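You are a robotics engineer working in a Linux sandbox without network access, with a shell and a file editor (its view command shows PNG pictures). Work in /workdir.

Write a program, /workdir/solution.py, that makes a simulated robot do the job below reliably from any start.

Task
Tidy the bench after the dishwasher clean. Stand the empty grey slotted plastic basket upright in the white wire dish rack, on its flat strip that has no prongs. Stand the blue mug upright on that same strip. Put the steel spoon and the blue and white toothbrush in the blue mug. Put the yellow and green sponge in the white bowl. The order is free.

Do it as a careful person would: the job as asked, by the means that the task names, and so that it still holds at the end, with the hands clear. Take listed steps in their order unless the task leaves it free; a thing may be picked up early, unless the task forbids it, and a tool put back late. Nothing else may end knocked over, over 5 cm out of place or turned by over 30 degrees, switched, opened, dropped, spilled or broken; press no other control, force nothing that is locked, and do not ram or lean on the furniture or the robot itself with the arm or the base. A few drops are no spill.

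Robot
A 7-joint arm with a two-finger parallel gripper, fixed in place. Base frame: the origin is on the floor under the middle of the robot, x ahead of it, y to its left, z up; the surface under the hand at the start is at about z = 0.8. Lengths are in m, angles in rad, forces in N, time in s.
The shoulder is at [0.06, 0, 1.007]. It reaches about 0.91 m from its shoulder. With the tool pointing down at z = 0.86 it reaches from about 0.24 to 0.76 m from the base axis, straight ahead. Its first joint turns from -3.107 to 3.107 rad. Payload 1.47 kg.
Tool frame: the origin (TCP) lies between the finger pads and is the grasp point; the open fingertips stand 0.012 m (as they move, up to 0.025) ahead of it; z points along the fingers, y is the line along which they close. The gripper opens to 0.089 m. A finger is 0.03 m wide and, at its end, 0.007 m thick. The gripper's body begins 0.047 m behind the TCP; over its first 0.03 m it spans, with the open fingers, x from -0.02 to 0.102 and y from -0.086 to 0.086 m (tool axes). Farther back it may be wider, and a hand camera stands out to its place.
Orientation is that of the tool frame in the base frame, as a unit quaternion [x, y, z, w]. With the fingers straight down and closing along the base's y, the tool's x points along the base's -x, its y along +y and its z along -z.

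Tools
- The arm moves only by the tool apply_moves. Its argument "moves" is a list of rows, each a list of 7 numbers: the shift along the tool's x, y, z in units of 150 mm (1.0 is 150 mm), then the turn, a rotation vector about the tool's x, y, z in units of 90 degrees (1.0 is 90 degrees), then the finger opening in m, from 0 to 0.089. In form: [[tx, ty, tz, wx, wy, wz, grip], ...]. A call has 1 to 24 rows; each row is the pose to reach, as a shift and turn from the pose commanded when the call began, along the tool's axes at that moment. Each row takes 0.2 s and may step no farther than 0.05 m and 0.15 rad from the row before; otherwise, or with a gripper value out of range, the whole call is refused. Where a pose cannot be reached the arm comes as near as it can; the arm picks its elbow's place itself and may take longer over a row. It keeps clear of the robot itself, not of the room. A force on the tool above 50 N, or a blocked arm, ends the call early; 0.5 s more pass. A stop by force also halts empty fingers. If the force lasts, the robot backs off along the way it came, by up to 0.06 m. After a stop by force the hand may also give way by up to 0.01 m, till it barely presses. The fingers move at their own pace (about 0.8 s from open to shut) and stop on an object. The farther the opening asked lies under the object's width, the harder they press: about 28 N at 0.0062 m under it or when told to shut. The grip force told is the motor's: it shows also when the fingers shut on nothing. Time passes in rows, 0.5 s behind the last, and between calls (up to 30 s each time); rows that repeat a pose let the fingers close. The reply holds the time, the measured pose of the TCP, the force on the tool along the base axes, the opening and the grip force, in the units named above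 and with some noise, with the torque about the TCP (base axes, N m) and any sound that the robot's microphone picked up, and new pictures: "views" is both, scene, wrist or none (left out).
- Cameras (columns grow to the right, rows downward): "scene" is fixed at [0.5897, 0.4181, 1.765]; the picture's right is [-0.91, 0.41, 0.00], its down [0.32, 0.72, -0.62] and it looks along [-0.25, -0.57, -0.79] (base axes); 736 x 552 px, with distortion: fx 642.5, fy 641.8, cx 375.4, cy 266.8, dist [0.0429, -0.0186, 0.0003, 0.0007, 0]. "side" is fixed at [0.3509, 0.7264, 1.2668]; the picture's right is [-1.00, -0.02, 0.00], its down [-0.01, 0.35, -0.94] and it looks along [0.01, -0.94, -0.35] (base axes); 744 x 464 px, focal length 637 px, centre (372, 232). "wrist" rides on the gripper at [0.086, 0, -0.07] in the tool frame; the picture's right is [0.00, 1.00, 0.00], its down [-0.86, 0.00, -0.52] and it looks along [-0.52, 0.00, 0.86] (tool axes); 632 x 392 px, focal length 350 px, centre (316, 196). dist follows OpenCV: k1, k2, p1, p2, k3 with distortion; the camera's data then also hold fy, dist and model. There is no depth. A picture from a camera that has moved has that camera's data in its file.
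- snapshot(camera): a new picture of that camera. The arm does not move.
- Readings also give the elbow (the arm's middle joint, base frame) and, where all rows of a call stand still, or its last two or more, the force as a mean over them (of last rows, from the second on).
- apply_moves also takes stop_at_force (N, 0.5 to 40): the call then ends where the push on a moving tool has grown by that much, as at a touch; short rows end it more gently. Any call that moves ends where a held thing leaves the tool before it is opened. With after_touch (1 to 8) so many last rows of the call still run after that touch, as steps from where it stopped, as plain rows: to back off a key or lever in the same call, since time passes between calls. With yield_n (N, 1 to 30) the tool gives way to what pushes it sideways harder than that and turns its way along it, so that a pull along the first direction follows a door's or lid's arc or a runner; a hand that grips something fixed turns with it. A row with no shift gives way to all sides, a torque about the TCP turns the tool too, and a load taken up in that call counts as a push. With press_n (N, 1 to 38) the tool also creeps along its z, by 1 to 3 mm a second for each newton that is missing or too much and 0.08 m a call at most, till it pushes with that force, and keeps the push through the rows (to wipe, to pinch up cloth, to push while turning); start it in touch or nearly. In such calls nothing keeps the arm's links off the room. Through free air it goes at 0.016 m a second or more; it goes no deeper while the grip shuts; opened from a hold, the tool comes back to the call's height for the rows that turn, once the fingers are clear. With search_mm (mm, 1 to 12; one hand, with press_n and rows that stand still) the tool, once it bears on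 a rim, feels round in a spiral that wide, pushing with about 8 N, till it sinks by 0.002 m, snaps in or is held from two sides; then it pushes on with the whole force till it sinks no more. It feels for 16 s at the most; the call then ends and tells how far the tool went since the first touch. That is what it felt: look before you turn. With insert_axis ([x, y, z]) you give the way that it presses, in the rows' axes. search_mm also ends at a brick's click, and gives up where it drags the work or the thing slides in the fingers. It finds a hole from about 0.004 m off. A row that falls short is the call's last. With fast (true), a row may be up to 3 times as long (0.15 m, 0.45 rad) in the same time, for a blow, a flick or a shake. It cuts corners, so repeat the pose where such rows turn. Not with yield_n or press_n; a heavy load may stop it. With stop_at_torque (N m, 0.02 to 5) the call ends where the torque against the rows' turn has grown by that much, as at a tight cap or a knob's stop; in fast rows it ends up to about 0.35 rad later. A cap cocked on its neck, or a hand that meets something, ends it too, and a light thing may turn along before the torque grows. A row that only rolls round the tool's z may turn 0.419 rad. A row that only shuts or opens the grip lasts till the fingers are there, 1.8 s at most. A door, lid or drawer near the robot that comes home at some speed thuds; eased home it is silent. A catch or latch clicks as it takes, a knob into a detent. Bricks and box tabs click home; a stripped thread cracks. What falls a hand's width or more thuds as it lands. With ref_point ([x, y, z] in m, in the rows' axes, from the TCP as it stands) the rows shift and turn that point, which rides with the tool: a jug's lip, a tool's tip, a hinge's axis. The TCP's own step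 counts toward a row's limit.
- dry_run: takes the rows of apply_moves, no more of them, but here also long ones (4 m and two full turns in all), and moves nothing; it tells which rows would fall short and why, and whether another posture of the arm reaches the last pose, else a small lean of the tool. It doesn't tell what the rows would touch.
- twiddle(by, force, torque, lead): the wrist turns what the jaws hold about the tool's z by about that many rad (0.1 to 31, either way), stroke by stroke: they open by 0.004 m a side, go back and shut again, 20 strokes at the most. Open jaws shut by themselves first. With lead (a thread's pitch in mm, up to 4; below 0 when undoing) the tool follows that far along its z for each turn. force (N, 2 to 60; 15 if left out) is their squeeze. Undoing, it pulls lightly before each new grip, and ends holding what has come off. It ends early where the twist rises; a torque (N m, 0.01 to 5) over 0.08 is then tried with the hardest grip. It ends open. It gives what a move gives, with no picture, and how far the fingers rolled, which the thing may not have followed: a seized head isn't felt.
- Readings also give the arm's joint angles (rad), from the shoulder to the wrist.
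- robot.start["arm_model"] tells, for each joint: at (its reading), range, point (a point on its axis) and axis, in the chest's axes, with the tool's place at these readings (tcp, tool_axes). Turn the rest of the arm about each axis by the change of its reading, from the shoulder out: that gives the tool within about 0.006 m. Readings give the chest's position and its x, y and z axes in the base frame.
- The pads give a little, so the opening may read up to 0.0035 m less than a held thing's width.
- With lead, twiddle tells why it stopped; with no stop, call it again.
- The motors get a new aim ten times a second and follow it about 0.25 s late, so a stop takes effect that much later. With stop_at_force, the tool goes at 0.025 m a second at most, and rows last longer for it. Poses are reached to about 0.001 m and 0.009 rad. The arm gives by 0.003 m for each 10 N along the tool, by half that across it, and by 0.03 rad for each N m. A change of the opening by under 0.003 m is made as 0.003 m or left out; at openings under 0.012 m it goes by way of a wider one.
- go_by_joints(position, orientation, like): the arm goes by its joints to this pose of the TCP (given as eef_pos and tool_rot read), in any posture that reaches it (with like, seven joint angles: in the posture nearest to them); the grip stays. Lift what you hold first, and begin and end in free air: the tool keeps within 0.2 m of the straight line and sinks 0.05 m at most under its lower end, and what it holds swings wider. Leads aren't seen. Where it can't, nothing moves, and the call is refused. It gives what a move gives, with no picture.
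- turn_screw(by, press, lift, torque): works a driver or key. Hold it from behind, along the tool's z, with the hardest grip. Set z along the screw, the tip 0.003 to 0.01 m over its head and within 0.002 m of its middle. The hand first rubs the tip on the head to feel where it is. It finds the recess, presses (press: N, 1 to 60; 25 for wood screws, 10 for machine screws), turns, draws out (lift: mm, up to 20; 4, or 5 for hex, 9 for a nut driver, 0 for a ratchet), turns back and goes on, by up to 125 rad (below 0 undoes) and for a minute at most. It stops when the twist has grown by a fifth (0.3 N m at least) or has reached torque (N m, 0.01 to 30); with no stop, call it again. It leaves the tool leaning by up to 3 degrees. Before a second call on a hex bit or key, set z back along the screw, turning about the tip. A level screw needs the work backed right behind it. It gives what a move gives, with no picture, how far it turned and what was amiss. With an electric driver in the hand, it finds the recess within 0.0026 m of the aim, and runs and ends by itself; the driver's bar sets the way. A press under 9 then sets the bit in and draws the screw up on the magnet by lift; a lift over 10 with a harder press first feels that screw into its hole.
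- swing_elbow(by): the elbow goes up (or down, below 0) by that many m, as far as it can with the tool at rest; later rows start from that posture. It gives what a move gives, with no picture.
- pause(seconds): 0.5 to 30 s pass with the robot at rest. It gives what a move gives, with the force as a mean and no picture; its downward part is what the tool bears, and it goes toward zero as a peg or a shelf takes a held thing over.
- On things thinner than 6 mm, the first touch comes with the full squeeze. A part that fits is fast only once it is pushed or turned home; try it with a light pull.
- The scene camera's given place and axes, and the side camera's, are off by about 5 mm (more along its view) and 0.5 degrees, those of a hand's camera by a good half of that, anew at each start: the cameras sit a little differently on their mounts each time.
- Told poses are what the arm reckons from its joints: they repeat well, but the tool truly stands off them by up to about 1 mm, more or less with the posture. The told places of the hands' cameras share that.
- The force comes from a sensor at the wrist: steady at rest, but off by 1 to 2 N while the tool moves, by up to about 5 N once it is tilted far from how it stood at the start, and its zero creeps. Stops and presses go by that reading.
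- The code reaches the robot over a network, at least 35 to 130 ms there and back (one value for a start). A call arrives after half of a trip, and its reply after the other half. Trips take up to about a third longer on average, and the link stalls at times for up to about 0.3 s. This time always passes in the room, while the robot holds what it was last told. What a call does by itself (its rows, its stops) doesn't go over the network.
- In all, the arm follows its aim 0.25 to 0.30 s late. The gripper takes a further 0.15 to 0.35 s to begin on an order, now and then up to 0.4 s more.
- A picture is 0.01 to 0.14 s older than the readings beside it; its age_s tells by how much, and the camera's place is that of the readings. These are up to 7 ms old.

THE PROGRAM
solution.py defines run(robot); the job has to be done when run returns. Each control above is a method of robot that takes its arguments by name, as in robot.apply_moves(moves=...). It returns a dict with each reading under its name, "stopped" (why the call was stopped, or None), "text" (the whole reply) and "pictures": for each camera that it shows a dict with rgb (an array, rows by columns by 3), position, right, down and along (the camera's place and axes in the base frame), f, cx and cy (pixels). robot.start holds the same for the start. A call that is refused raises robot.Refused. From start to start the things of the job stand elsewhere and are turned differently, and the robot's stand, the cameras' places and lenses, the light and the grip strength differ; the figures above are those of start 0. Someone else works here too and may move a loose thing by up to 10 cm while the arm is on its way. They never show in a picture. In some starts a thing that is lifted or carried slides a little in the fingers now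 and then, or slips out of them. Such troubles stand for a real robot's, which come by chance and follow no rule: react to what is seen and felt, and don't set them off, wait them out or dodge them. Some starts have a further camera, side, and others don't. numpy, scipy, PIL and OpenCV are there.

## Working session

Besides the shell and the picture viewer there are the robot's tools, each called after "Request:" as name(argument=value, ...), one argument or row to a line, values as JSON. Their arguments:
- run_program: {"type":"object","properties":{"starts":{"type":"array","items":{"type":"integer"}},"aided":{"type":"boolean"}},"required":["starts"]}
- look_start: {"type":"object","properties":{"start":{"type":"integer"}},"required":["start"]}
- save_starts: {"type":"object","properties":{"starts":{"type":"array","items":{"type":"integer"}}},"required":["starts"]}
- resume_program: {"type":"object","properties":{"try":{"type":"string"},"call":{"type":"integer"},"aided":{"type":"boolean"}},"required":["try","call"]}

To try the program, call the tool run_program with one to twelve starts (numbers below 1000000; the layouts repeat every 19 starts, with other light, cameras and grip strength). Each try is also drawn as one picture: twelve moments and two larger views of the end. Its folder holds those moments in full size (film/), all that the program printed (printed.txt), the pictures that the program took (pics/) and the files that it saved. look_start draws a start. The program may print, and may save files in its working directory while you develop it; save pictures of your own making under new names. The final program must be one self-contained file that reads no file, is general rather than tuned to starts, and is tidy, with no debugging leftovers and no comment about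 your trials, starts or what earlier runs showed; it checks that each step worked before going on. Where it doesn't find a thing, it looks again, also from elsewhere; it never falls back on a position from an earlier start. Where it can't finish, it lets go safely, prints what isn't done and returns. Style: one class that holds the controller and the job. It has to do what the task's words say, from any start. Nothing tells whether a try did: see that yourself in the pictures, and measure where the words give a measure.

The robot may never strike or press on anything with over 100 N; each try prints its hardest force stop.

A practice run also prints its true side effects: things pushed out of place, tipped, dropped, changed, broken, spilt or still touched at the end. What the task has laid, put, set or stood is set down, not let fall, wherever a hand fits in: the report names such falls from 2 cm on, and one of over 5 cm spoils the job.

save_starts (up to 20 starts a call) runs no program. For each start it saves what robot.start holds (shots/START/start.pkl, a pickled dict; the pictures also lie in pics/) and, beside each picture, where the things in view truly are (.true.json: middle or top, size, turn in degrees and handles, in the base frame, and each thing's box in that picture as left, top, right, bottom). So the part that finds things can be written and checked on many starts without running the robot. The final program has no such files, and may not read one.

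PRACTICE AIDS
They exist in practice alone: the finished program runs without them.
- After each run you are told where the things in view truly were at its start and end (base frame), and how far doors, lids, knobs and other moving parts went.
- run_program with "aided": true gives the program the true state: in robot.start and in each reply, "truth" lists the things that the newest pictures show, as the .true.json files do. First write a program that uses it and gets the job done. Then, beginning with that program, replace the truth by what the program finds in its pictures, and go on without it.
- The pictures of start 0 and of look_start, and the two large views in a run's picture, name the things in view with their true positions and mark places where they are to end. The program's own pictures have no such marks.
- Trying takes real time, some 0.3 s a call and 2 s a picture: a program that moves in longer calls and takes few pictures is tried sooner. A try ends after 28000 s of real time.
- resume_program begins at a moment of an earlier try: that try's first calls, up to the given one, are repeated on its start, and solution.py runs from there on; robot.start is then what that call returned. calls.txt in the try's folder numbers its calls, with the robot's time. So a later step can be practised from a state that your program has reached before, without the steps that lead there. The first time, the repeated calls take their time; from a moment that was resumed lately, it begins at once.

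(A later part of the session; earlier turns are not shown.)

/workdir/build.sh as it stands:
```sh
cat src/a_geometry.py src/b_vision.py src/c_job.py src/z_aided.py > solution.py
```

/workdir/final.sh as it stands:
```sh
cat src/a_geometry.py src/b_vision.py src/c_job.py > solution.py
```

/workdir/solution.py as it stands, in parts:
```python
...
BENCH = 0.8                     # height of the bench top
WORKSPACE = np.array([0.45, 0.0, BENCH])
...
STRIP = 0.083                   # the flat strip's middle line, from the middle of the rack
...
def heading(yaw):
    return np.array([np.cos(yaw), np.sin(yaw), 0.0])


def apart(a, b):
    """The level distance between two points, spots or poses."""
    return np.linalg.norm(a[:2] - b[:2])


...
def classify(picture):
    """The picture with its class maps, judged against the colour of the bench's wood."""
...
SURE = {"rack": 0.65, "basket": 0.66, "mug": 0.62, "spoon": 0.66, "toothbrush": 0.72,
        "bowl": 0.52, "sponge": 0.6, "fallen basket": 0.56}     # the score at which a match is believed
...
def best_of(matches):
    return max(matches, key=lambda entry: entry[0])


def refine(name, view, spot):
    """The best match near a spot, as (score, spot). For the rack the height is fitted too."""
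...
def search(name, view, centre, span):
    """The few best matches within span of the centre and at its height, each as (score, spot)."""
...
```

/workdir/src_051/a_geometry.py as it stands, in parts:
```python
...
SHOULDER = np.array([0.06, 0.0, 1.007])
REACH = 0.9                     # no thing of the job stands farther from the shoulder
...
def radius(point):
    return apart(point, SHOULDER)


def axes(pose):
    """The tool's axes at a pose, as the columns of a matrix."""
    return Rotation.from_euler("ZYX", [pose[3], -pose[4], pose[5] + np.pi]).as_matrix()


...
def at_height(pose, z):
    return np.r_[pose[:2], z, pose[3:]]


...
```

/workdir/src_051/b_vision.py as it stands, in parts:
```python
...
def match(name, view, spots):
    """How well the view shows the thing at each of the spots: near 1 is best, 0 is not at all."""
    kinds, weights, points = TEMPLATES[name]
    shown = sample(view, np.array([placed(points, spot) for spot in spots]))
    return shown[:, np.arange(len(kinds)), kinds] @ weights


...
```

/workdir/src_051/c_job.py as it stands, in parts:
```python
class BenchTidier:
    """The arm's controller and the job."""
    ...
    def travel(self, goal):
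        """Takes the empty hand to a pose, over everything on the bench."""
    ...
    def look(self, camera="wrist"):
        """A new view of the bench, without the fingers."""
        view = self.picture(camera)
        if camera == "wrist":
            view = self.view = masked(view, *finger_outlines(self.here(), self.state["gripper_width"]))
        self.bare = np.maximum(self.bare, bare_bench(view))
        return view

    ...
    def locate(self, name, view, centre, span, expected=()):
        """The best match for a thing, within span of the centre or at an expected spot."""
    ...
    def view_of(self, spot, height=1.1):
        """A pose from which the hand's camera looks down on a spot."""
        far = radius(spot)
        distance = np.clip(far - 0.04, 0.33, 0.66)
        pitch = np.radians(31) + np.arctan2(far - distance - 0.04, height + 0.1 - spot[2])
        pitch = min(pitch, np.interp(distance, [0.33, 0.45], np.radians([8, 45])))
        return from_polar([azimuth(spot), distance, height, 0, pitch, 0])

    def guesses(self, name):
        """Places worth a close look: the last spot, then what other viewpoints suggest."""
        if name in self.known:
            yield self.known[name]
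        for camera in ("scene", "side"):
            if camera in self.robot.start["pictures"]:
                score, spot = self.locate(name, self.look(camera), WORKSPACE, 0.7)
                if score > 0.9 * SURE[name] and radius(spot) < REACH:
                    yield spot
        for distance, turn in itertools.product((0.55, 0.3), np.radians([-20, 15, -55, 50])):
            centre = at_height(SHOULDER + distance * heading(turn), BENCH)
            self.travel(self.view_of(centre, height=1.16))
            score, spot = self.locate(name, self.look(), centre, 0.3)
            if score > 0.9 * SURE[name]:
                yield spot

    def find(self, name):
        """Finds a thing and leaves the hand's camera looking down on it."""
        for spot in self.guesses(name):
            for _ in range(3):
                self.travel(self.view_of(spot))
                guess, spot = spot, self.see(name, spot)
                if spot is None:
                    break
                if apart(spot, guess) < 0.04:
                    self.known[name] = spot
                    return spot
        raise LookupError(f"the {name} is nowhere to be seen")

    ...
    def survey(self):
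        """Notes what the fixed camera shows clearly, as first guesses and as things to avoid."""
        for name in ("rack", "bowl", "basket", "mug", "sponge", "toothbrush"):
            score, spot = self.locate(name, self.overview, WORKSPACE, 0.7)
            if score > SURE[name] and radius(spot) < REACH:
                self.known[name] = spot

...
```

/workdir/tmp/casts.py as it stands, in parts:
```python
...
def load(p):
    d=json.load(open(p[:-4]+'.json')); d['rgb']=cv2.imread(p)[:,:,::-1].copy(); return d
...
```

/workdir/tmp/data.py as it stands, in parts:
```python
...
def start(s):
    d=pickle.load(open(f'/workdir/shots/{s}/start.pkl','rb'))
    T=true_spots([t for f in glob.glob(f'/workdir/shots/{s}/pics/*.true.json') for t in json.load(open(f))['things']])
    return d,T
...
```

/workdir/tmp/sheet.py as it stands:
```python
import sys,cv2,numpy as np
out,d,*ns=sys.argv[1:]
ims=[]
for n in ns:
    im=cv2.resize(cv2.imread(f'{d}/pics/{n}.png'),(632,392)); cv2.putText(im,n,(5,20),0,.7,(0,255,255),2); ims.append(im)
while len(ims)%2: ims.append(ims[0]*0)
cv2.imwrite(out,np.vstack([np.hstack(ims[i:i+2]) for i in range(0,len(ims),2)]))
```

```bash
cd /workdir && for d in runs/052_*; do echo "$d pauses=$(grep -c pause $d/calls.txt) calls=$(wc -l < $d/calls.txt)"; done; ls runs/052_start135/pics | grep png | tr '\n' ' '; python3 tmp/sheet.py tmp/a.png runs/052_start135 000_scene 000_wrist $(ls runs/052_start135/pics | grep png | grep -v ^000 | head -6 | sed 's/.png//')
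```

```text
runs/052_start133 pauses=0 calls=175
runs/052_start134 pauses=0 calls=172
runs/052_start135 pauses=0 calls=239
runs/052_start136 pauses=0 calls=170
runs/052_start137 pauses=3 calls=253
runs/052_start138 pauses=0 calls=172
runs/052_start139 pauses=0 calls=167
runs/052_start140 pauses=1 calls=192
runs/052_start141 pauses=0 calls=173
runs/052_start142 pauses=0 calls=167
runs/052_start143 pauses=0 calls=168
runs/052_start144 pauses=0 calls=179
000_scene.png 000_side.png 000_wrist.png 003_scene.png 004_side.png 010_wrist.png 014_wrist.png 019_wrist.png 025_wrist.png 030_wrist.png 035_wrist.png 040_wrist.png 045_wrist.png 046_scene.png 047_side.png 053_wrist.png 057_wrist.png 062_wrist.png 068_wrist.png 073_wrist.png 078_wrist.png 083_wrist.png 088_wrist.png 091_wrist.png 095_wrist.png 098_wrist.png 100_wrist.png 106_wrist.png 113_wrist.png 117_wrist.png 120_wrist.png 121_scene.png 124_wrist.png 128_wrist.png 131_wrist.png 134_wrist.png 151_wrist.png 154_wrist.png 159_wrist.png 162_wrist.png 164_wrist.png 171_wrist.png 183_wrist.png 184_scene.png 185_side.png 190_wrist.png 193_wrist.png 198_wrist.png 203_wrist.png 208_wrist.png 212_wrist.png 216_wrist.png 221_wrist.png 222_scene.png 223_side.png 227_wrist.png 231_wrist.png 235_wrist.png 240_wrist.png 245_wrist.png 249_wrist.png 253_wrist.png 258_wrist.png 261_wrist.png 264_wrist.png 267_wrist.png 270_wrist.png 
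```

View /workdir/tmp/a.png

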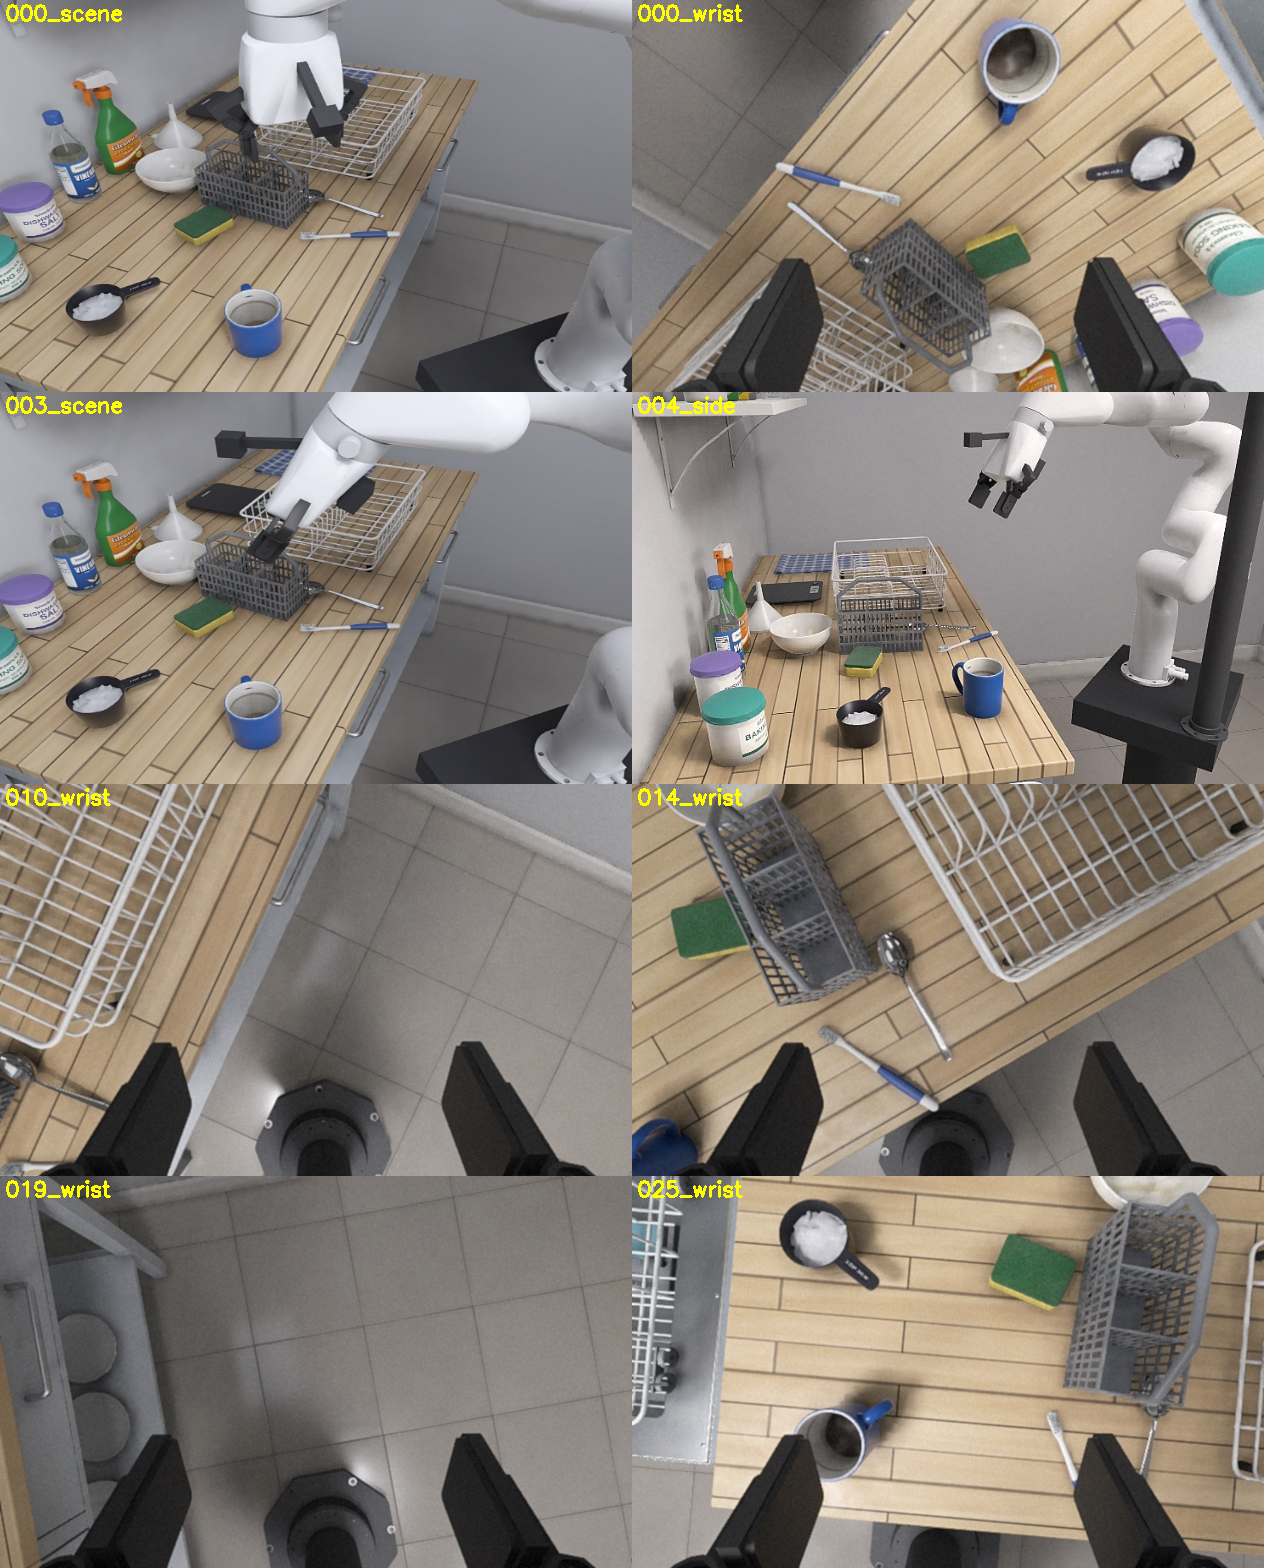

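View /workdir/runs/052_start135/film.png

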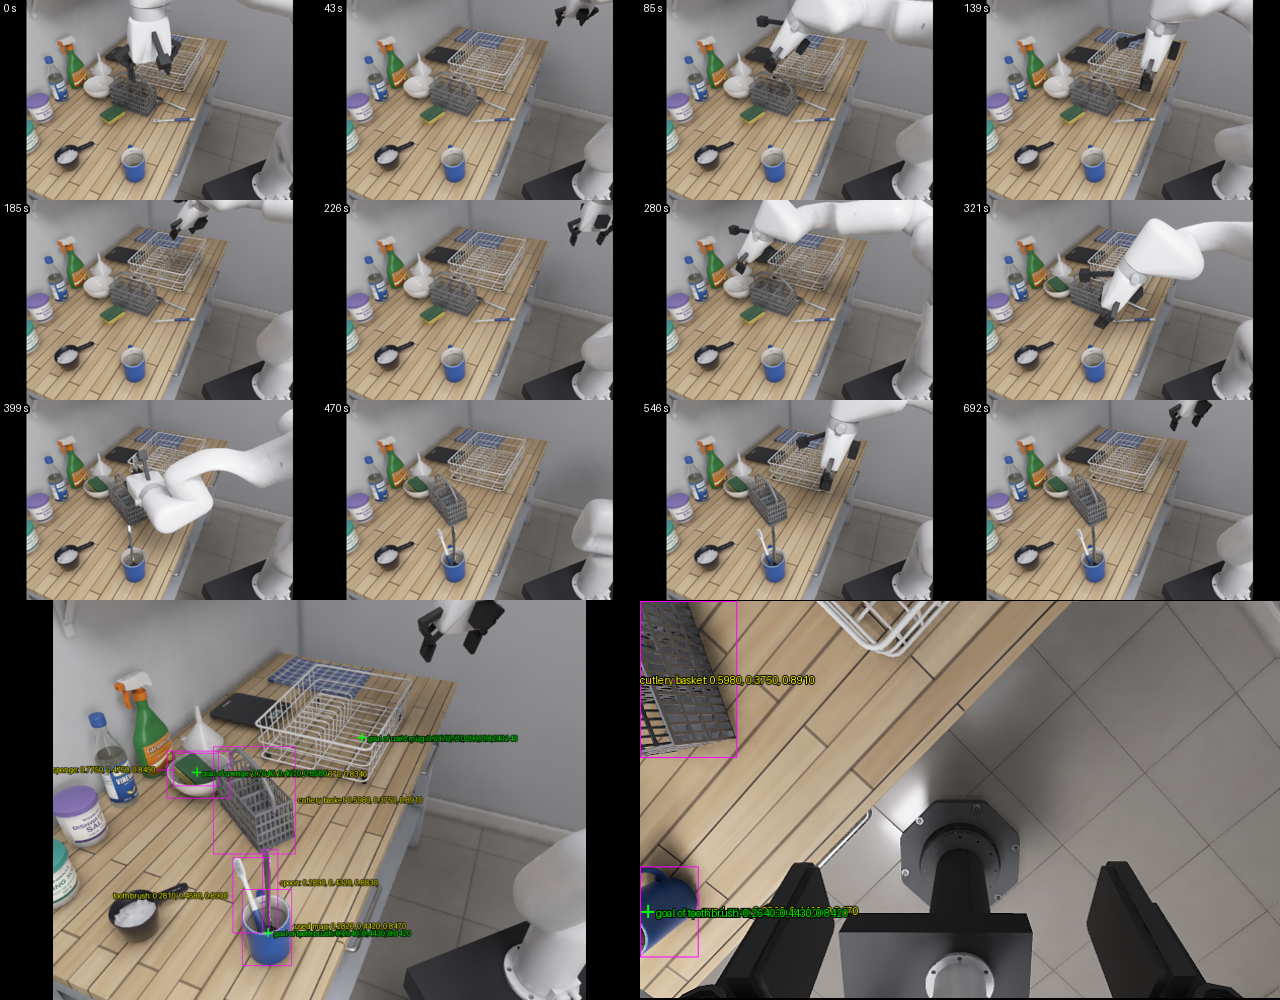

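```bash
cd /workdir && cat runs/052_start135/pics/003_scene.json | head -c 900; echo; cat > tmp/rk135.py <<'E'
import sys,json,glob,time; sys.path.insert(0,'/workdir')
from solution import *
from PIL import Image
def pic(f):
    d=json.load(open(f[:-4]+'.json')); d['rgb']=np.array(Image.open(f).convert('RGB')); return d
true=np.r_[np.array([.797,-.009])+STRIP*heading(np.radians(45))[:2],.8,np.radians(-45)]
for f in sorted(glob.glob('runs/052_start135/pics/*.png')):
    if 'wrist' in f and not f[-13:-10] in ('010','014','025'): continue
    p=pic(f)
    v=classify(p); t=time.time()
    sc,sp=best_of(e for r in (-.008,0,.008,.016) for e in search('rack',v,np.r_[WORKSPACE[:2],BENCH+r],.7))
    print(f[-13:],round(sc,2),sp.round(3),round(apart(sp,true),3),'at true',round(refine('rack',v,true)[0],2),round(time.time()-t,1),flush=True)
E
python3 tmp/rk135.py
```

```text
{"position": [-0.2102, 0.5386, 1.5266], "right": [-0.3928, -0.9196, 0.0], "down": [-0.5727, 0.2446, -0.7824], "along": [0.7195, -0.3074, -0.6228], "f": 634.7, "cx": 375.4, "cy": 266.8, "fy": 634.1, "dist": [0.0429, -0.0186, 0.0003, 0.0007, 0], "model": "radial", "age_s": 0.102}
000_scene.png 0.49 [0.842 0.046 0.808 5.488] 0.015 at true 0.32 11.3
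/000_side.png 0.32 [0.848 0.053 0.802 5.5  ] 0.009 at true 0.32 10.5
003_scene.png 0.45 [0.842 0.046 0.808 5.485] 0.015 at true 0.26 11.2
/004_side.png 0.33 [0.848 0.052 0.802 5.5  ] 0.008 at true 0.33 11.2
010_wrist.png 0.43 [0.85  0.048 0.799 5.5  ] 0.006 at true 0.43 11.2
014_wrist.png 0.54 [0.854 0.05  0.796 5.502] 0.002 at true 0.54 11.2
025_wrist.png 0.13 [0.573 0.336 0.798 2.357] 0.402 at true 0.1 11.0
046_scene.png 0.54 [0.842 0.046 0.808 5.485] 0.014 at true 0.52 11.4
/047_side.png 0.33 [0.848 0.053 0.802 5.5  ] 0.008 at true 0.33 11.1
121_scene.png 0.33 [0.842 0.046 0.808 5.49 ] 0.014 at true 0.3 11.9
184_scene.png 0.34 [0.842 0.046 0.808 5.488] 0.014 at true 0.31 11.7
/185_side.png 0.36 [0.848 0.053 0.802 5.497] 0.008 at true 0.36 11.3
222_scene.png 0.56 [0.842 0.046 0.808 5.485] 0.014 at true 0.53 11.6
/223_side.png 0.35 [0.848 0.053 0.802 5.497] 0.008 at true 0.34 10.8
```

```bash
cd /workdir && python3 - <<'E'
import glob,json,numpy as np
rows=[]
for d in sorted(glob.glob('runs/05[12]_*'))+sorted(glob.glob('runs/043_*')):
    o=[]
    for c in ('scene','side'):
        try: p=np.array(json.load(open(f'{d}/pics/000_{c}.json'))['position'])
        except FileNotFoundError: continue
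        o.append(f"{c} az {np.degrees(np.arctan2(p[1],p[0]-.06)):5.0f} r {np.hypot(p[0]-.06,p[1]):.2f} z {p[2]:.2f}")
    print(d[5:],' | '.join(o))
E
ls shots | wc -l; cat tmp/t_global.py
```

```text
051_start121 scene az   107 r 0.65 z 1.72 | side az   138 r 1.05 z 1.43
051_start122 scene az    58 r 0.32 z 1.70 | side az    60 r 0.98 z 1.52
051_start123 scene az   116 r 0.67 z 1.91 | side az    90 r 0.88 z 1.32
051_start124 scene az    65 r 0.93 z 1.60 | side az   107 r 1.05 z 1.41
051_start125 scene az    78 r 0.63 z 1.67 | side az   124 r 0.84 z 1.48
051_start126 scene az   -95 r 0.87 z 1.68 | side az    64 r 0.97 z 1.34
051_start127 scene az    88 r 0.57 z 1.70 | side az   125 r 0.58 z 1.20
051_start128 scene az   -26 r 1.00 z 1.74 | side az    96 r 0.66 z 1.30
051_start129 scene az    62 r 0.94 z 1.55 | side az    93 r 1.18 z 1.48
051_start130 scene az    22 r 0.71 z 1.71 | side az    90 r 0.51 z 1.34
051_start131 scene az    22 r 0.65 z 1.76 | side az    83 r 0.93 z 1.39
051_start132 scene az    21 r 0.66 z 1.80 | side az  -117 r 0.96 z 1.33
052_start133 scene az  -103 r 0.95 z 1.55 | side az    61 r 1.16 z 1.49
052_start134 scene az   -31 r 0.92 z 1.79 | side az   116 r 0.76 z 1.31
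052_start135 scene az   117 r 0.60 z 1.53 | side az   102 r 1.27 z 1.39
052_start136 scene az   120 r 0.55 z 1.63 | side az   150 r 1.29 z 1.61
052_start137 scene az    28 r 0.91 z 2.06 | side az    74 r 0.57 z 1.41
052_start138 scene az    45 r 0.58 z 1.75 | side az    66 r 1.10 z 1.46
052_start139 scene az    78 r 0.70 z 1.70 | side az   101 r 1.16 z 1.41
052_start140 scene az    98 r 1.08 z 1.90 | side az   110 r 0.90 z 1.31
052_start141 scene az    22 r 0.75 z 1.66 | side az    64 r 1.02 z 1.31
052_start142 scene az    61 r 0.83 z 1.74 | side az   110 r 1.06 z 1.41
052_start143 scene az    73 r 1.03 z 1.95 | side az    98 r 0.79 z 1.15
052_start144 scene az   -57 r 0.55 z 1.69 | side az    83 r 0.91 z 1.21
043_start109 scene az   -61 r 0.83 z 1.48 | side az   102 r 1.01 z 1.38
043_start110 scene az    42 r 0.95 z 1.69 | side az   123 r 0.63 z 1.40
043_start111 scene az   -95 r 0.76 z 1.76 | side az    72 r 0.59 z 1.33
043_start112 scene az    29 r 0.72 z 1.65 | side az    89 r 0.54 z 1.29
043_start113 scene az  -115 r 0.85 z 1.56 | side az    47 r 0.83 z 1.32
043_start114 scene az    44 r 1.04 z 1.89 | side az    79 r 1.09 z 1.31
043_start115 scene az    93 r 0.89 z 1.50 | side az   122 r 1.12 z 1.28
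043_start116 scene az   102 r 0.78 z 2.05 | side az   118 r 0.68 z 1.38
043_start117 scene az   -31 r 0.77 z 1.81 | side az   115 r 0.79 z 1.34
043_start118 scene az    16 r 0.79 z 1.77 | side az    60 r 0.66 z 1.41
043_start119 scene az  -105 r 0.76 z 1.74 | side az    64 r 0.76 z 1.31
043_start120 scene az   -61 r 0.62 z 1.65 | side az    84 r 0.92 z 1.37
100
import sys,time; sys.path.insert(0,'tmp')
from data import *
from collections import defaultdict
np.set_printoptions(precision=2,suppress=True,linewidth=200)
names=sys.argv[1].split(','); cam=sys.argv[2]
for n in names:
    out=[]; t0=time.time()
    for s in range(20):
        d,T=start(s)
        if cam not in d['pictures']: continue
        v=view(d['pictures'][cam],d,cam)
        res=ns['search'](n,[v],np.array([.45,0,.8]),.7,cell=float(sys.argv[3]))
        k=[i for i,(sc,q) in enumerate(res) if err(n,q,T[n])[0]<50]
        o=max([sc for sc,q in res if err(n,q,T[n])[0]>=50],default=0)
        out.append(f"{s}:{res[k[0]][0]:.2f}/{o:.2f}"+('!' if k[0] else '') if k else f"{s}:MISS/{o:.2f}")
    print(n,*out,round((time.time()-t0)/len(out),1),'s')
```

```bash
cd /workdir && python3 - <<'E'
p='src/c_job.py'; s=open(p).read()
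old=s[s.index('    def guesses(self, name):'):s.index('    def find(self, name):')]
new='''    def wide_views(self):
        """Views from the fixed cameras and from all over the bench, as (view, centre, span)."""
        for distance in (0.55, 0.3, 0.78):
            for camera in ("scene", "side"):    # anew each time, since the arm may have hidden things
                if camera in self.robot.start["pictures"]:
                    yield self.look(camera), WORKSPACE, 0.7
            for turn in np.radians([-55, -20, 15, 50]):
                centre = at_height(SHOULDER + distance * heading(turn), BENCH)
                self.travel(self.view_of(centre, height=1.16))
                yield self.look(), centre, 0.3

    def guesses(self, name):
        """Places worth a close look: the last spot, then whatever other viewpoints hint at."""
        if name in self.known:
            yield self.known[name]
        for view, centre, span in self.wide_views():
            score, spot = self.locate(name, view, centre, span)
            if score > 0.5 * SURE[name] and within_reach(spot):
                yield spot

'''
s=s.replace(old,new)
old="            if score > SURE[name] and radius(spot) < REACH:\n"
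assert old in s
s=s.replace(old,"            if score > SURE[name] and within_reach(spot):\n")
open(p,'w').write(s)
p='src/a_geometry.py'; s=open(p).read()
old='''def axes(pose):'''
new='''def within_reach(point):
    """Whether a place lies in front of the robot and near enough for a thing of the job."""
    return point[0] > SHOULDER[0] and radius(point) < REACH


def axes(pose):'''
s=s.replace(old,new,1); open(p,'w').write(s)
E
sh final.sh; cat > tmp/survey.py <<'E'
import sys,os,time,pickle; sys.path.insert(0,'/workdir'); sys.path.insert(0,'/workdir/tmp')
import cv2; cv2.setNumThreads(1)
from solution import *
import data
from multiprocessing import Pool
class R: pass
def one(s):
    d,T=data.start(s); r=R(); r.start=d; j=BenchTidier(r); out={}
    for n in ("rack","bowl","basket","mug","sponge","toothbrush","spoon"):
        if n not in T: continue
        sc,sp=j.locate(n,j.overview,WORKSPACE,.7); out[n]=(sc,apart(sp,T[n]),within_reach(sp))
        if sc>SURE[n] and n=='rack': j.known[n]=sp
    return s,out
if __name__=='__main__':
    res={}
    with Pool(2) as P:
        for s,out in P.imap(one,sorted(int(x) for x in os.listdir('shots') if x.isdigit())):
            res[s]=out
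            odd=[f"{n}:{sc:.2f}/{e*1000:.0f}mm" for n,(sc,e,w) in out.items() if sc<SURE[n] or e>.04]
            if odd: print(s,*odd,flush=True)
    pickle.dump(res,open('tmp/survey.pkl','wb'))
E
OMP_NUM_THREADS=1 OPENBLAS_NUM_THREADS=1 nohup python3 tmp/survey.py > tmp/survey.out 2>&1 &
sleep 560; cat tmp/survey.out
```

```text
3 spoon:0.55/251mm
7 spoon:0.66/6mm
8 basket:0.61/8mm mug:0.58/7mm
9 basket:0.66/2mm spoon:0.64/5mm
11 sponge:0.59/12mm spoon:0.64/323mm
12 spoon:0.62/286mm
14 spoon:0.66/7mm
15 spoon:0.54/20mm
17 mug:0.56/8mm spoon:0.59/8mm
18 spoon:0.56/3mm
19 spoon:0.53/126mm
1000 spoon:0.50/517mm
1003 rack:0.63/15mm
1008 rack:0.63/14mm
1010 spoon:0.65/10mm
1011 spoon:0.52/40mm
1012 basket:0.62/1mm
1013 sponge:0.51/26mm spoon:0.60/8mm
1015 basket:0.64/11mm spoon:0.61/11mm
1016 spoon:0.56/306mm
1018 spoon:0.62/16mm
1019 bowl:0.50/9mm
1023 spoon:0.59/498mm
1024 spoon:0.59/60mm
1026 spoon:0.62/11mm
1027 spoon:0.62/10mm
1030 rack:0.59/12mm spoon:0.60/121mm
1032 sponge:0.51/11mm
1034 rack:0.35/14mm basket:0.53/358mm
1035 basket:0.64/7mm spoon:0.57/334mm
1036 rack:0.56/12mm basket:0.62/31mm
1037 spoon:0.62/6mm
1039 spoon:0.55/177mm
1044 spoon:0.56/24mm
1045 spoon:0.60/14mm
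1046 sponge:0.56/337mm spoon:0.56/297mm
1048 rack:0.64/14mm
1049 spoon:0.53/155mm
1050 spoon:0.57/17mm
1051 sponge:0.49/14mm
1056 spoon:0.62/280mm
1057 basket:0.63/16mm spoon:0.55/662mm
1058 spoon:0.53/179mm
1060 spoon:0.57/260mm
1061 spoon:0.60/152mm
1062 basket:0.60/15mm
1063 spoon:0.66/157mm
1066 mug:0.60/23mm spoon:0.55/14mm
1068 sponge:0.50/3mm spoon:0.55/10mm
1069 basket:0.60/19mm spoon:0.56/18mm
1072 bowl:0.35/735mm basket:0.63/4mm mug:0.59/6mm
```

```bash
cd /workdir && sleep 45; tail -8 tmp/survey.out; python3 - <<'E'
import pickle,numpy as np,sys
sys.path.insert(0,'.')
from solution import SURE
r=pickle.load(open('tmp/survey.pkl','rb'))
for n in ("rack","bowl","basket","mug","sponge","toothbrush","spoon"):
    a=np.array([v[n][:2] for v in r.values() if n in v]); ok=a[:,1]<.05
    print(n,len(a),'sure&right',(ok&(a[:,0]>SURE[n])).sum(),'weak&right',(ok&(a[:,0]<=SURE[n])).sum(),'min',a[ok,0].min().round(2),'sure&wrong',(~ok&(a[:,0]>SURE[n])).sum(),'weak&wrong',(~ok&(a[:,0]<=SURE[n])).sum())
print([(s,n,round(v[n][0],2),round(v[n][1],2)) for s,v in r.items() for n in v if v[n][1]>.05 and v[n][0]>SURE[n]])
E
sh build.sh
```

```text
1062 basket:0.60/15mm
1063 spoon:0.66/157mm
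1066 mug:0.60/23mm spoon:0.55/14mm
1068 sponge:0.50/3mm spoon:0.55/10mm
1069 basket:0.60/19mm spoon:0.56/18mm
1072 bowl:0.35/735mm basket:0.63/4mm mug:0.59/6mm
1078 rack:0.62/12mm basket:0.65/15mm
1079 spoon:0.65/17mm
rack 100 sure&right 93 weak&right 7 min 0.35 sure&wrong 0 weak&wrong 0
bowl 100 sure&right 98 weak&right 1 min 0.5 sure&wrong 0 weak&wrong 1
basket 100 sure&right 88 weak&right 11 min 0.6 sure&wrong 0 weak&wrong 1
mug 100 sure&right 96 weak&right 4 min 0.56 sure&wrong 0 weak&wrong 0
sponge 100 sure&right 94 weak&right 5 min 0.49 sure&wrong 0 weak&wrong 1
toothbrush 100 sure&right 100 weak&right 0 min 0.87 sure&wrong 0 weak&wrong 0
spoon 100 sure&right 60 weak&right 21 min 0.52 sure&wrong 1 weak&wrong 18
[(1063, 'spoon', np.float64(0.66), np.float64(0.16))]
```

Request:
run_program(
  starts=[135,1034,1036,1072,1046,1056],
  aided=true,
)

```text
start 135: the program ran to its end; ended at 354 s after 184 calls; force stops 0; side effects: none; picture: runs/053_start135/film.png
truly, at the start (base frame, m): cutlery basket middle [0.623, 0.337, 0.891], turned -50.0 degrees; drainer top [0.797, -0.009, 0.824], turned -45.0 degrees; used mug middle [0.282, 0.442, 0.847], turned -5.0 degrees; spoon middle [0.555, 0.179, 0.809], turned 41.0 degrees; toothbrush middle [0.451, 0.204, 0.808], turned 71.0 degrees; sponge middle [0.578, 0.45, 0.816]; used cereal bowl middle [0.764, 0.467, 0.834], turned -45.0 degrees
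truly, at the end (base frame, m): cutlery basket middle [0.826, -0.038, 0.915], turned -134.0 degrees; drainer top [0.797, -0.009, 0.824], turned -45.0 degrees; used mug middle [0.708, 0.086, 0.871], turned -32.0 degrees; spoon middle [0.699, 0.069, 0.907], turned 108.0 degrees; toothbrush middle [0.717, 0.094, 0.916], turned -36.0 degrees; sponge middle [0.77, 0.471, 0.842]; used cereal bowl middle [0.764, 0.467, 0.834], turned -45.0 degrees
truly, parts that move: spray bottle trigger turns from 0 (shut) to 20 (open) degrees: -0 at the start, -0 to -0 on the way, -0 at the end; left bench drawer slides from 0 (shut) to 420 (open) mm: 0 at the start, 0 to 0 on the way, 0 at the end; kitchen scale tare button slides from 0 (shut) to 2 (open) mm: -0 at the start, -0 to -0 on the way, -0 at the end; right bench drawer slides from 0 (shut) to 420 (open) mm: 0 at the start, 0 to 0 on the way, 0 at the end

start 1034: the program ran to its end; ended at 357 s after 185 calls; force stops 0; side effects: none; picture: runs/053_start1034/film.png
truly, at the start (base frame, m): cutlery basket middle [0.529, -0.202, 0.891], turned -95.0 degrees; drainer top [0.407, -0.57, 0.824], turned -90.0 degrees; used mug middle [0.461, -0.054, 0.847], turned -162.0 degrees; spoon middle [0.369, -0.266, 0.809], turned -4.0 degrees; toothbrush middle [0.303, -0.094, 0.808], turned 87.0 degrees; sponge middle [0.607, -0.067, 0.816]; used cereal bowl middle [0.741, -0.22, 0.834], turned 178.0 degrees; measuring cup middle [0.574, 0.157, 0.828], turned -125.0 degrees
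truly, at the end (base frame, m): cutlery basket middle [0.406, -0.614, 0.915], turned -180.0 degrees; drainer top [0.407, -0.57, 0.824], turned -90.0 degrees; used mug middle [0.412, -0.446, 0.871], turned -68.0 degrees; spoon middle [0.404, -0.457, 0.907], turned 85.0 degrees; toothbrush middle [0.405, -0.44, 0.918], turned -93.0 degrees; sponge middle [0.742, -0.22, 0.841]; used cereal bowl middle [0.741, -0.22, 0.834], turned 178.0 degrees; measuring cup middle [0.574, 0.157, 0.828], turned -125.0 degrees; lid middle [0.87, -0.1, 1.027], turned -90.0 degrees; mug middle [0.83, -0.15, 1.427], turned -140.0 degrees
truly, parts that move: kitchen scale tare button slides from 0 (shut) to 2 (open) mm: -0 at the start, -0 to -0 on the way, -0 at the end; spray bottle trigger turns from 0 (shut) to 20 (open) degrees: -0 at the start, -0 to -0 on the way, -0 at the end; left bench drawer slides from 0 (shut) to 420 (open) mm: 0 at the start, 0 to 0 on the way, 0 at the end; right bench drawer slides from 0 (shut) to 420 (open) mm: 0 at the start, 0 to 0 on the way, 0 at the end

start 1036: the program ran to its end; ended at 426 s after 220 calls; force stops 0; side effects: none; picture: runs/053_start1036/film.png
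truly, at the start (base frame, m): cutlery basket middle [0.623, 0.267, 0.891], turned -50.0 degrees; drainer top [0.797, -0.08, 0.824], turned -45.0 degrees; used mug middle [0.347, 0.303, 0.847], turned -154.0 degrees; spoon middle [0.555, 0.109, 0.809], turned 41.0 degrees; toothbrush middle [0.355, 0.136, 0.808], turned 134.0 degrees; sponge middle [0.538, 0.388, 0.816]; used cereal bowl middle [0.747, 0.439, 0.834], turned -133.0 degrees
truly, at the end (base frame, m): cutlery basket middle [0.825, -0.11, 0.915], turned -135.0 degrees; used mug middle [0.711, 0.016, 0.871], turned -19.0 degrees; spoon middle [0.711, 0.0, 0.907], turned 128.0 degrees; toothbrush middle [0.701, 0.013, 0.918], turned -50.0 degrees; sponge middle [0.748, 0.44, 0.841]; used cereal bowl middle [0.747, 0.439, 0.834], turned -133.0 degrees
truly, parts that move: spray bottle trigger turns from 0 (shut) to 20 (open) degrees: -0 at the start, -0 to -0 on the way, -0 at the end; left bench drawer slides from 0 (shut) to 420 (open) mm: 0 at the start, 0 to 0 on the way, 0 at the end; kitchen scale tare button slides from 0 (shut) to 2 (open) mm: -0 at the start, -0 to -0 on the way, -0 at the end; right bench drawer slides from 0 (shut) to 420 (open) mm: 0 at the start, 0 to 0 on the way, 0 at the end

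start 1072: the program ran to its end; ended at 336 s after 183 calls; force stops 0; side effects: none; picture: runs/053_start1072/film.png
truly, at the start (base frame, m): cutlery basket middle [0.529, -0.202, 0.891], turned -95.0 degrees; drainer top [0.407, -0.57, 0.824], turned -90.0 degrees; used mug middle [0.461, -0.054, 0.847], turned -162.0 degrees; spoon middle [0.369, -0.266, 0.809], turned -4.0 degrees; toothbrush middle [0.303, -0.094, 0.808], turned 87.0 degrees; sponge middle [0.607, -0.067, 0.816]; used cereal bowl middle [0.741, -0.22, 0.834], turned 178.0 degrees; measuring cup middle [0.574, 0.157, 0.828], turned -125.0 degrees; baking soda lid middle [0.8, 0.18, 0.895], turned -90.0 degrees
truly, at the end (base frame, m): cutlery basket middle [0.407, -0.613, 0.915], turned 180.0 degrees; drainer top [0.407, -0.57, 0.824], turned -90.0 degrees; used mug middle [0.414, -0.446, 0.871], turned -70.0 degrees; spoon middle [0.398, -0.454, 0.907], turned 75.0 degrees; toothbrush middle [0.41, -0.439, 0.919], turned -90.0 degrees; sponge middle [0.74, -0.219, 0.841]; used cereal bowl middle [0.741, -0.22, 0.834], turned 178.0 degrees; measuring cup middle [0.574, 0.157, 0.828], turned -125.0 degrees; lid middle [0.87, -0.1, 1.027], turned -90.0 degrees; mug middle [0.83, -0.15, 1.427], turned -140.0 degrees
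truly, parts that move: kitchen scale tare button slides from 0 (shut) to 2 (open) mm: -0 at the start, -0 to -0 on the way, -0 at the end; spray bottle trigger turns from 0 (shut) to 20 (open) degrees: -0 at the start, -0 to -0 on the way, -0 at the end; left bench drawer slides from 0 (shut) to 420 (open) mm: 0 at the start, 0 to 0 on the way, 0 at the end; right bench drawer slides from 0 (shut) to 420 (open) mm: 0 at the start, 0 to 0 on the way, 0 at the end

start 1046: the program ran to its end; ended at 319 s after 177 calls; force stops 0; side effects: none; picture: runs/053_start1046/film.png
truly, at the start (base frame, m): cutlery basket middle [0.588, 0.302, 0.891], turned -50.0 degrees; drainer top [0.761, -0.045, 0.824], turned -45.0 degrees; used mug middle [0.22, 0.321, 0.847], turned -85.0 degrees; spoon middle [0.52, 0.144, 0.809], turned 41.0 degrees; toothbrush middle [0.386, 0.184, 0.808], turned -44.0 degrees; sponge middle [0.535, 0.523, 0.816]; used cereal bowl middle [0.726, 0.466, 0.834], turned -45.0 degrees
truly, at the end (base frame, m): cutlery basket middle [0.791, -0.077, 0.915], turned -135.0 degrees; used mug middle [0.677, 0.049, 0.871], turned -21.0 degrees; spoon middle [0.671, 0.031, 0.907], turned 121.0 degrees; toothbrush middle [0.669, 0.051, 0.919], turned -41.0 degrees; sponge middle [0.722, 0.462, 0.842]; used cereal bowl middle [0.726, 0.466, 0.834], turned -45.0 degrees
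truly, parts that move: spray bottle trigger turns from 0 (shut) to 20 (open) degrees: -0 at the start, -0 to -0 on the way, -0 at the end; left bench drawer slides from 0 (shut) to 420 (open) mm: 0 at the start, 0 to 0 on the way, 0 at the end; right bench drawer slides from 0 (shut) to 420 (open) mm: 0 at the start, 0 to 0 on the way, 0 at the end; kitchen scale tare button slides from 0 (shut) to 2 (open) mm: -0 at the start, -0 to -0 on the way, -0 at the end

start 1056: the program ran to its end; ended at 436 s after 242 calls; force stops 0; side effects: none; picture: runs/053_start1056/film.png
truly, at the start (base frame, m): cutlery basket middle [0.623, 0.267, 0.891], turned -50.0 degrees; drainer top [0.797, -0.08, 0.824], turned -45.0 degrees; used mug middle [0.404, 0.147, 0.847], turned -135.0 degrees; spoon middle [0.555, 0.109, 0.809], turned 41.0 degrees; toothbrush middle [0.404, 0.371, 0.808], turned 133.0 degrees; sponge middle [0.603, 0.465, 0.816]; used cereal bowl middle [0.764, 0.396, 0.834], turned -45.0 degrees
truly, at the end (base frame, m): cutlery basket middle [0.826, -0.112, 0.915], turned -135.0 degrees; drainer top [0.797, -0.08, 0.824], turned -45.0 degrees; used mug middle [0.711, 0.013, 0.871], turned -20.0 degrees; spoon middle [0.713, -0.001, 0.914], turned 129.0 degrees; toothbrush middle [0.699, 0.012, 0.921], turned -48.0 degrees; sponge middle [0.763, 0.397, 0.841]; used cereal bowl middle [0.764, 0.396, 0.834], turned -45.0 degrees
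truly, parts that move: spray bottle trigger turns from 0 (shut) to 20 (open) degrees: -0 at the start, -0 to -0 on the way, -0 at the end; kitchen scale tare button slides from 0 (shut) to 2 (open) mm: -0 at the start, -0 to -0 on the way, -0 at the end
```

```bash
cd /workdir && sh final.sh; for s in 135 1034 1036 1072 1046 1056; do echo == $s; grep -E "TROUBLE|Not done|seat|match .* (0.7|0.3) " runs/053_start$s/debug.txt | grep -v "^\[0 " | cut -c1-190; done; grep -E "spoon|toothbrush" runs/053_start1056/debug.txt | tail -22 | cut -c1-170
```

```text
== 135
[2 t=16] match rack 0.7 0.45 [0.842 0.046 0.808 5.488] err 15mm -1deg z=1.20
[7 t=33] match basket 0.7 0.71 [0.625 0.33  0.8   0.686] err 7mm -1deg z=1.10
[103 t=216] match spoon 0.7 0.96 [0.557 0.175 0.8   0.701] err 5mm -1deg z=1.10
[117 t=246] seat spoon 0mm 3deg true (array([-0.035, -0.004,  0.018]), 99) 0.0026
[145 t=296] seat toothbrush 6mm 4deg true (array([-0.033, -0.001,  0.017]), 81) 0.0099
== 1034
[2 t=16] match rack 0.7 0.68 [ 0.479 -0.569  0.81   4.724] err 11mm 1deg z=1.20
[7 t=35] match basket 0.7 0.64 [ 0.521 -0.213  0.8    3.067] err 14mm 1deg z=1.10
[101 t=208] match spoon 0.7 0.93 [ 0.363 -0.28   0.8    6.22 ] err 15mm 0deg z=1.10
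[116 t=240] seat spoon 0mm 0deg true (array([-0.035, -0.001,  0.016]), 81) 0.0108
[146 t=296] seat toothbrush 0mm 4deg true (array([-0.029, -0.   ,  0.017]), 81) 0.0104
== 1036
[2 t=16] match rack 0.7 0.57 [ 0.85  -0.032  0.82   5.488] err 12mm -1deg z=1.20
[6 t=32] match basket 0.7 0.62 [0.649 0.25  0.8   0.692] err 31mm -0deg z=1.10
[19 t=62] TROUBLE the basket slipped from the fingers | None [ 0.822 -0.108  1.036 -0.781  0.604 -0.011]
[114 t=242] match spoon 0.7 0.91 [0.575 0.091 0.8   0.687] err 27mm -2deg z=1.10
[128 t=271] seat spoon 0mm 0deg true (array([-0.033,  0.001,  0.017]), 81) 0.0108
[156 t=322] TROUBLE the toothbrush slipped from the fingers | None [ 0.35   0.202  0.853  1.732 -0.001  0.007]
[182 t=369] seat toothbrush 8mm 5deg true (array([-0.032,  0.   ,  0.017]), 83) 0.01
== 1072
[6 t=23] match basket 0.7 0.63 [ 0.528 -0.198  0.8    3.065] err 4mm 1deg z=1.10
[42 t=85] match mug 0.7 0.72 [ 0.476 -0.043  0.8    3.508] err 6mm 3deg z=1.10
[68 t=144] match bowl 0.7 0.61 [ 0.735 -0.206  0.8   -0.026] err 15mm 0deg z=1.10
[99 t=189] match spoon 0.7 0.91 [ 0.372 -0.264  0.8    6.215] err 4mm 0deg z=1.10
[114 t=220] seat spoon 0mm 0deg true (array([-0.037,  0.   ,  0.016]), 81) 0.0107
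[144 t=276] seat toothbrush 0mm 3deg true (array([-0.034,  0.   ,  0.017]), 80) 0.0099
== 1046
[63 t=140] match sponge 0.7 0.66 [0.527 0.499 0.8   1.226] err 25mm 3deg z=1.10
[91 t=181] match spoon 0.7 0.50 [ 0.55  -0.122  0.8    5.383] err 268mm -93deg z=1.10
[95 t=185] match spoon 0.7 0.74 [0.526 0.141 0.8   0.65 ] err 6mm -4deg z=1.10
[110 t=215] seat spoon 0mm 0deg true (array([-0.035, -0.001,  0.016]), 81) 0.0108
[139 t=264] seat toothbrush -2mm 3deg true (array([-0.03 , -0.   ,  0.017]), 80) 0.0104
== 1056
[87 t=173] match spoon 0.7 0.56 [0.404 0.384 0.8   5.505] err 313mm -86deg z=1.10
[92 t=180] match spoon 0.7 0.62 [0.565 0.088 0.8   0.612] err 23mm -6deg z=1.10
[105 t=207] TROUBLE the spoon slipped from the fingers | None [ 0.445  0.217  1.006 -0.35   1.387 -0.01 ]
[149 t=284] seat spoon 0mm 0deg true (array([-0.042,  0.001,  0.016]), 98) 0.0112
[178 t=337] TROUBLE the toothbrush slipped from the fingers | None [ 0.488  0.319  1.073 -0.248  1.398  0.015]
[203 t=380] seat toothbrush 10mm 5deg true (array([-0.026,  0.   ,  0.02 ]), 97) 0.0102
[143 t=271] match spoon 0.13 0.88 [0.507 0.233 0.8   2.523] err 4mm 1deg z=0.88
[146 t=277] grip spoon 0.0112 28.2
[149 t=284] seat spoon 0mm 0deg true (array([-0.042,  0.001,  0.016]), 98) 0.0112
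[151 t=287] feel spoon False [ 0. -0. -0.] [-0.1, 0.0, -0.3] 0.0112
[152 t=291] feel spoon False [ 0.    -0.     0.002] [0.2, -0.5, 2.9] 0.0112
[153 t=292] feel spoon True [ 0.    -0.     0.015] [0.2, -0.4, 0.6] 0.0112
[153 t=292] release spoon [ 0.695  0.016  0.967 -0.865  1.258  0.018]
[167 t=310] match toothbrush 0.13 1.04 [0.403 0.371 0.8   5.511] err 1mm 3deg z=1.10
[170 t=316] match toothbrush 0.13 1.05 [0.41  0.368 0.8   5.465] err 7mm 0deg z=0.95
[172 t=320] match toothbrush 0.13 1.05 [0.404 0.368 0.8   5.465] err 3mm 0deg z=0.87
[175 t=326] grip toothbrush 0.0102 28.0
[178 t=337] TROUBLE the toothbrush slipped from the fingers | None [ 0.488  0.319  1.073 -0.248  1.398  0.015]
[189 t=355] match toothbrush 0.13 1.05 [0.585 0.332 0.8   2.845] err 0mm 0deg z=1.10
[192 t=358] match toothbrush 0.13 1.05 [0.582 0.333 0.8   2.839] err 3mm -0deg z=1.10
[196 t=365] match toothbrush 0.13 1.05 [0.579 0.335 0.8   2.862] err 7mm 1deg z=0.94
[198 t=368] match toothbrush 0.13 1.03 [0.577 0.335 0.8   2.839] err 9mm -0deg z=0.87
[201 t=375] grip toothbrush 0.0102 27.5
[203 t=380] seat toothbrush 10mm 5deg true (array([-0.026,  0.   ,  0.02 ]), 97) 0.0102
[205 t=384] feel toothbrush False [ 0.    -0.001  0.001] [-0.2, 0.2, 0.0] 0.0102
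[206 t=388] feel toothbrush False [-0.  0. -0.] [0.5, 0.2, 0.3] 0.0102
[207 t=390] feel toothbrush False [-0.  0. -0.] [0.4, -0.1, 0.3] 0.0102
[207 t=390] release toothbrush [ 0.695  0.017  0.954 -0.847  1.169  0.007]
```

```bash
cd /workdir && python3 - <<'E'
import glob,re,numpy as np,collections
D=collections.defaultdict(list); W=collections.defaultdict(list)
for f in sorted(glob.glob('runs/0[345]*/debug.txt')):
    n=int(f[5:8])
    if n<32: continue
    for l in open(f):
        m=re.match(r'\[(\d+) t=\d+\] match (\w+) 0.13 ([\d.]+) \[(.*?)\] err (\d+)mm (-?\d+)deg z=([\d.]+)',l)
        if not m or abs(float(m[7])-1.1)>.004: continue
        z=float(m[4].split()[2]); key=m[2]+(' raised' if z>.82 and m[2]!='rack' else '')
        (D if int(m[5])<20 else W)[key].append((float(m[3]),f[5:-10],int(m[1]),int(m[5])))
for k,v in D.items():
    v.sort(); a=np.array([x[0] for x in v])
    print(k,len(v),'p1/p5/p50',np.percentile(a,[1,5,50]).round(2),[(x[0],x[1],x[2]) for x in v[:6]])
    w=sorted(W[k],reverse=True); print('    wrong',len(w),[(x[0],x[1],x[2],x[3]) for x in w[:5]])
E
```

```text
rack 336 p1/p5/p50 [0.83 0.87 1.04] [(0.82, '047_start114', 262), (0.83, '036_start92', 234), (0.83, '047_start114', 268), (0.83, '053_start1034', 161), (0.83, '053_start1072', 159), (0.83, '053_start1072', 165)]
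    wrong 0 []
basket 102 p1/p5/p50 [0.72 0.81 0.92] [(0.7, '038_start3', 35), (0.72, '038_start17', 36), (0.76, '040_start16', 92), (0.78, '038_start16', 35), (0.81, '047_start114', 11), (0.81, '049_start12', 11)]
    wrong 18 [(0.74, '037_start103', 222, 39), (0.72, '037_start103', 28, 43), (0.71, '037_start103', 265, 38), (0.69, '037_start103', 296, 44), (0.68, '037_start103', 199, 54)]
basket raised 94 p1/p5/p50 [0.73 0.76 0.87] [(0.72, '037_start108', 26), (0.73, '053_start1046', 30), (0.74, '036_start1046', 27), (0.75, '037_start101', 26), (0.75, '037_start108', 187), (0.76, '036_start1013', 144)]
    wrong 3 [(0.8, '050_start15', 33, 64), (0.77, '050_start15', 36, 29), (0.69, '047_start115', 37, 28)]
mug 58 p1/p5/p50 [0.88 0.93 1.04] [(0.83, '047_start114', 63), (0.91, '036_start1068', 34), (0.92, '050_start18', 47), (0.93, '050_start18', 50), (0.94, '036_start1066', 35), (0.94, '053_start135', 46)]
    wrong 0 []
mug raised 396 p1/p5/p50 [0.84 0.93 1.04] [(0.73, '041_start2', 277), (0.73, '041_start2', 289), (0.74, '041_start2', 286), (0.84, '037_start104', 217), (0.84, '041_start2', 216), (0.85, '037_start104', 193)]
    wrong 0 []
bowl 116 p1/p5/p50 [0.77 0.82 0.87] [(0.74, '047_start114', 109), (0.76, '047_start114', 274), (0.81, '036_start1060', 80), (0.81, '037_start103', 315), (0.81, '037_start1060', 83), (0.82, '036_start1060', 99)]
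    wrong 0 []
sponge 39 p1/p5/p50 [0.71 0.92 1.  ] [(0.61, '036_start92', 65), (0.88, '041_start5', 111), (0.92, '041_start2', 112), (0.92, '041_start2', 128), (1.0, '036_start1007', 78), (1.0, '036_start1013', 60)]
    wrong 0 []
sponge raised 80 p1/p5/p50 [0.55 0.73 0.99] [(0.48, '036_start92', 91), (0.57, '036_start92', 87), (0.59, '036_start92', 95), (0.72, '036_start92', 243), (0.73, '036_start92', 101), (0.83, '041_start5', 132)]
    wrong 0 []
spoon 170 p1/p5/p50 [0.56 0.73 0.94] [(0.41, '047_start114', 283), (0.55, '050_start17', 219), (0.57, '050_start17', 213), (0.58, '050_start17', 208), (0.65, '049_start17', 298), (0.67, '049_start17', 303)]
    wrong 10 [(0.54, '053_start1056', 91, 307), (0.48, '049_start17', 333, 31), (0.48, '047_start114', 289, 636), (0.46, '053_start1046', 94, 394), (0.46, '047_start114', 197, 633)]
toothbrush 56 p1/p5/p50 [0.95 0.97 1.03] [(0.94, '036_start92', 180), (0.96, '053_start1034', 134), (0.97, '037_start103', 169), (0.97, '053_start1072', 132), (0.99, '036_start1066', 118), (1.0, '036_start1073', 113)]
    wrong 0 []
```

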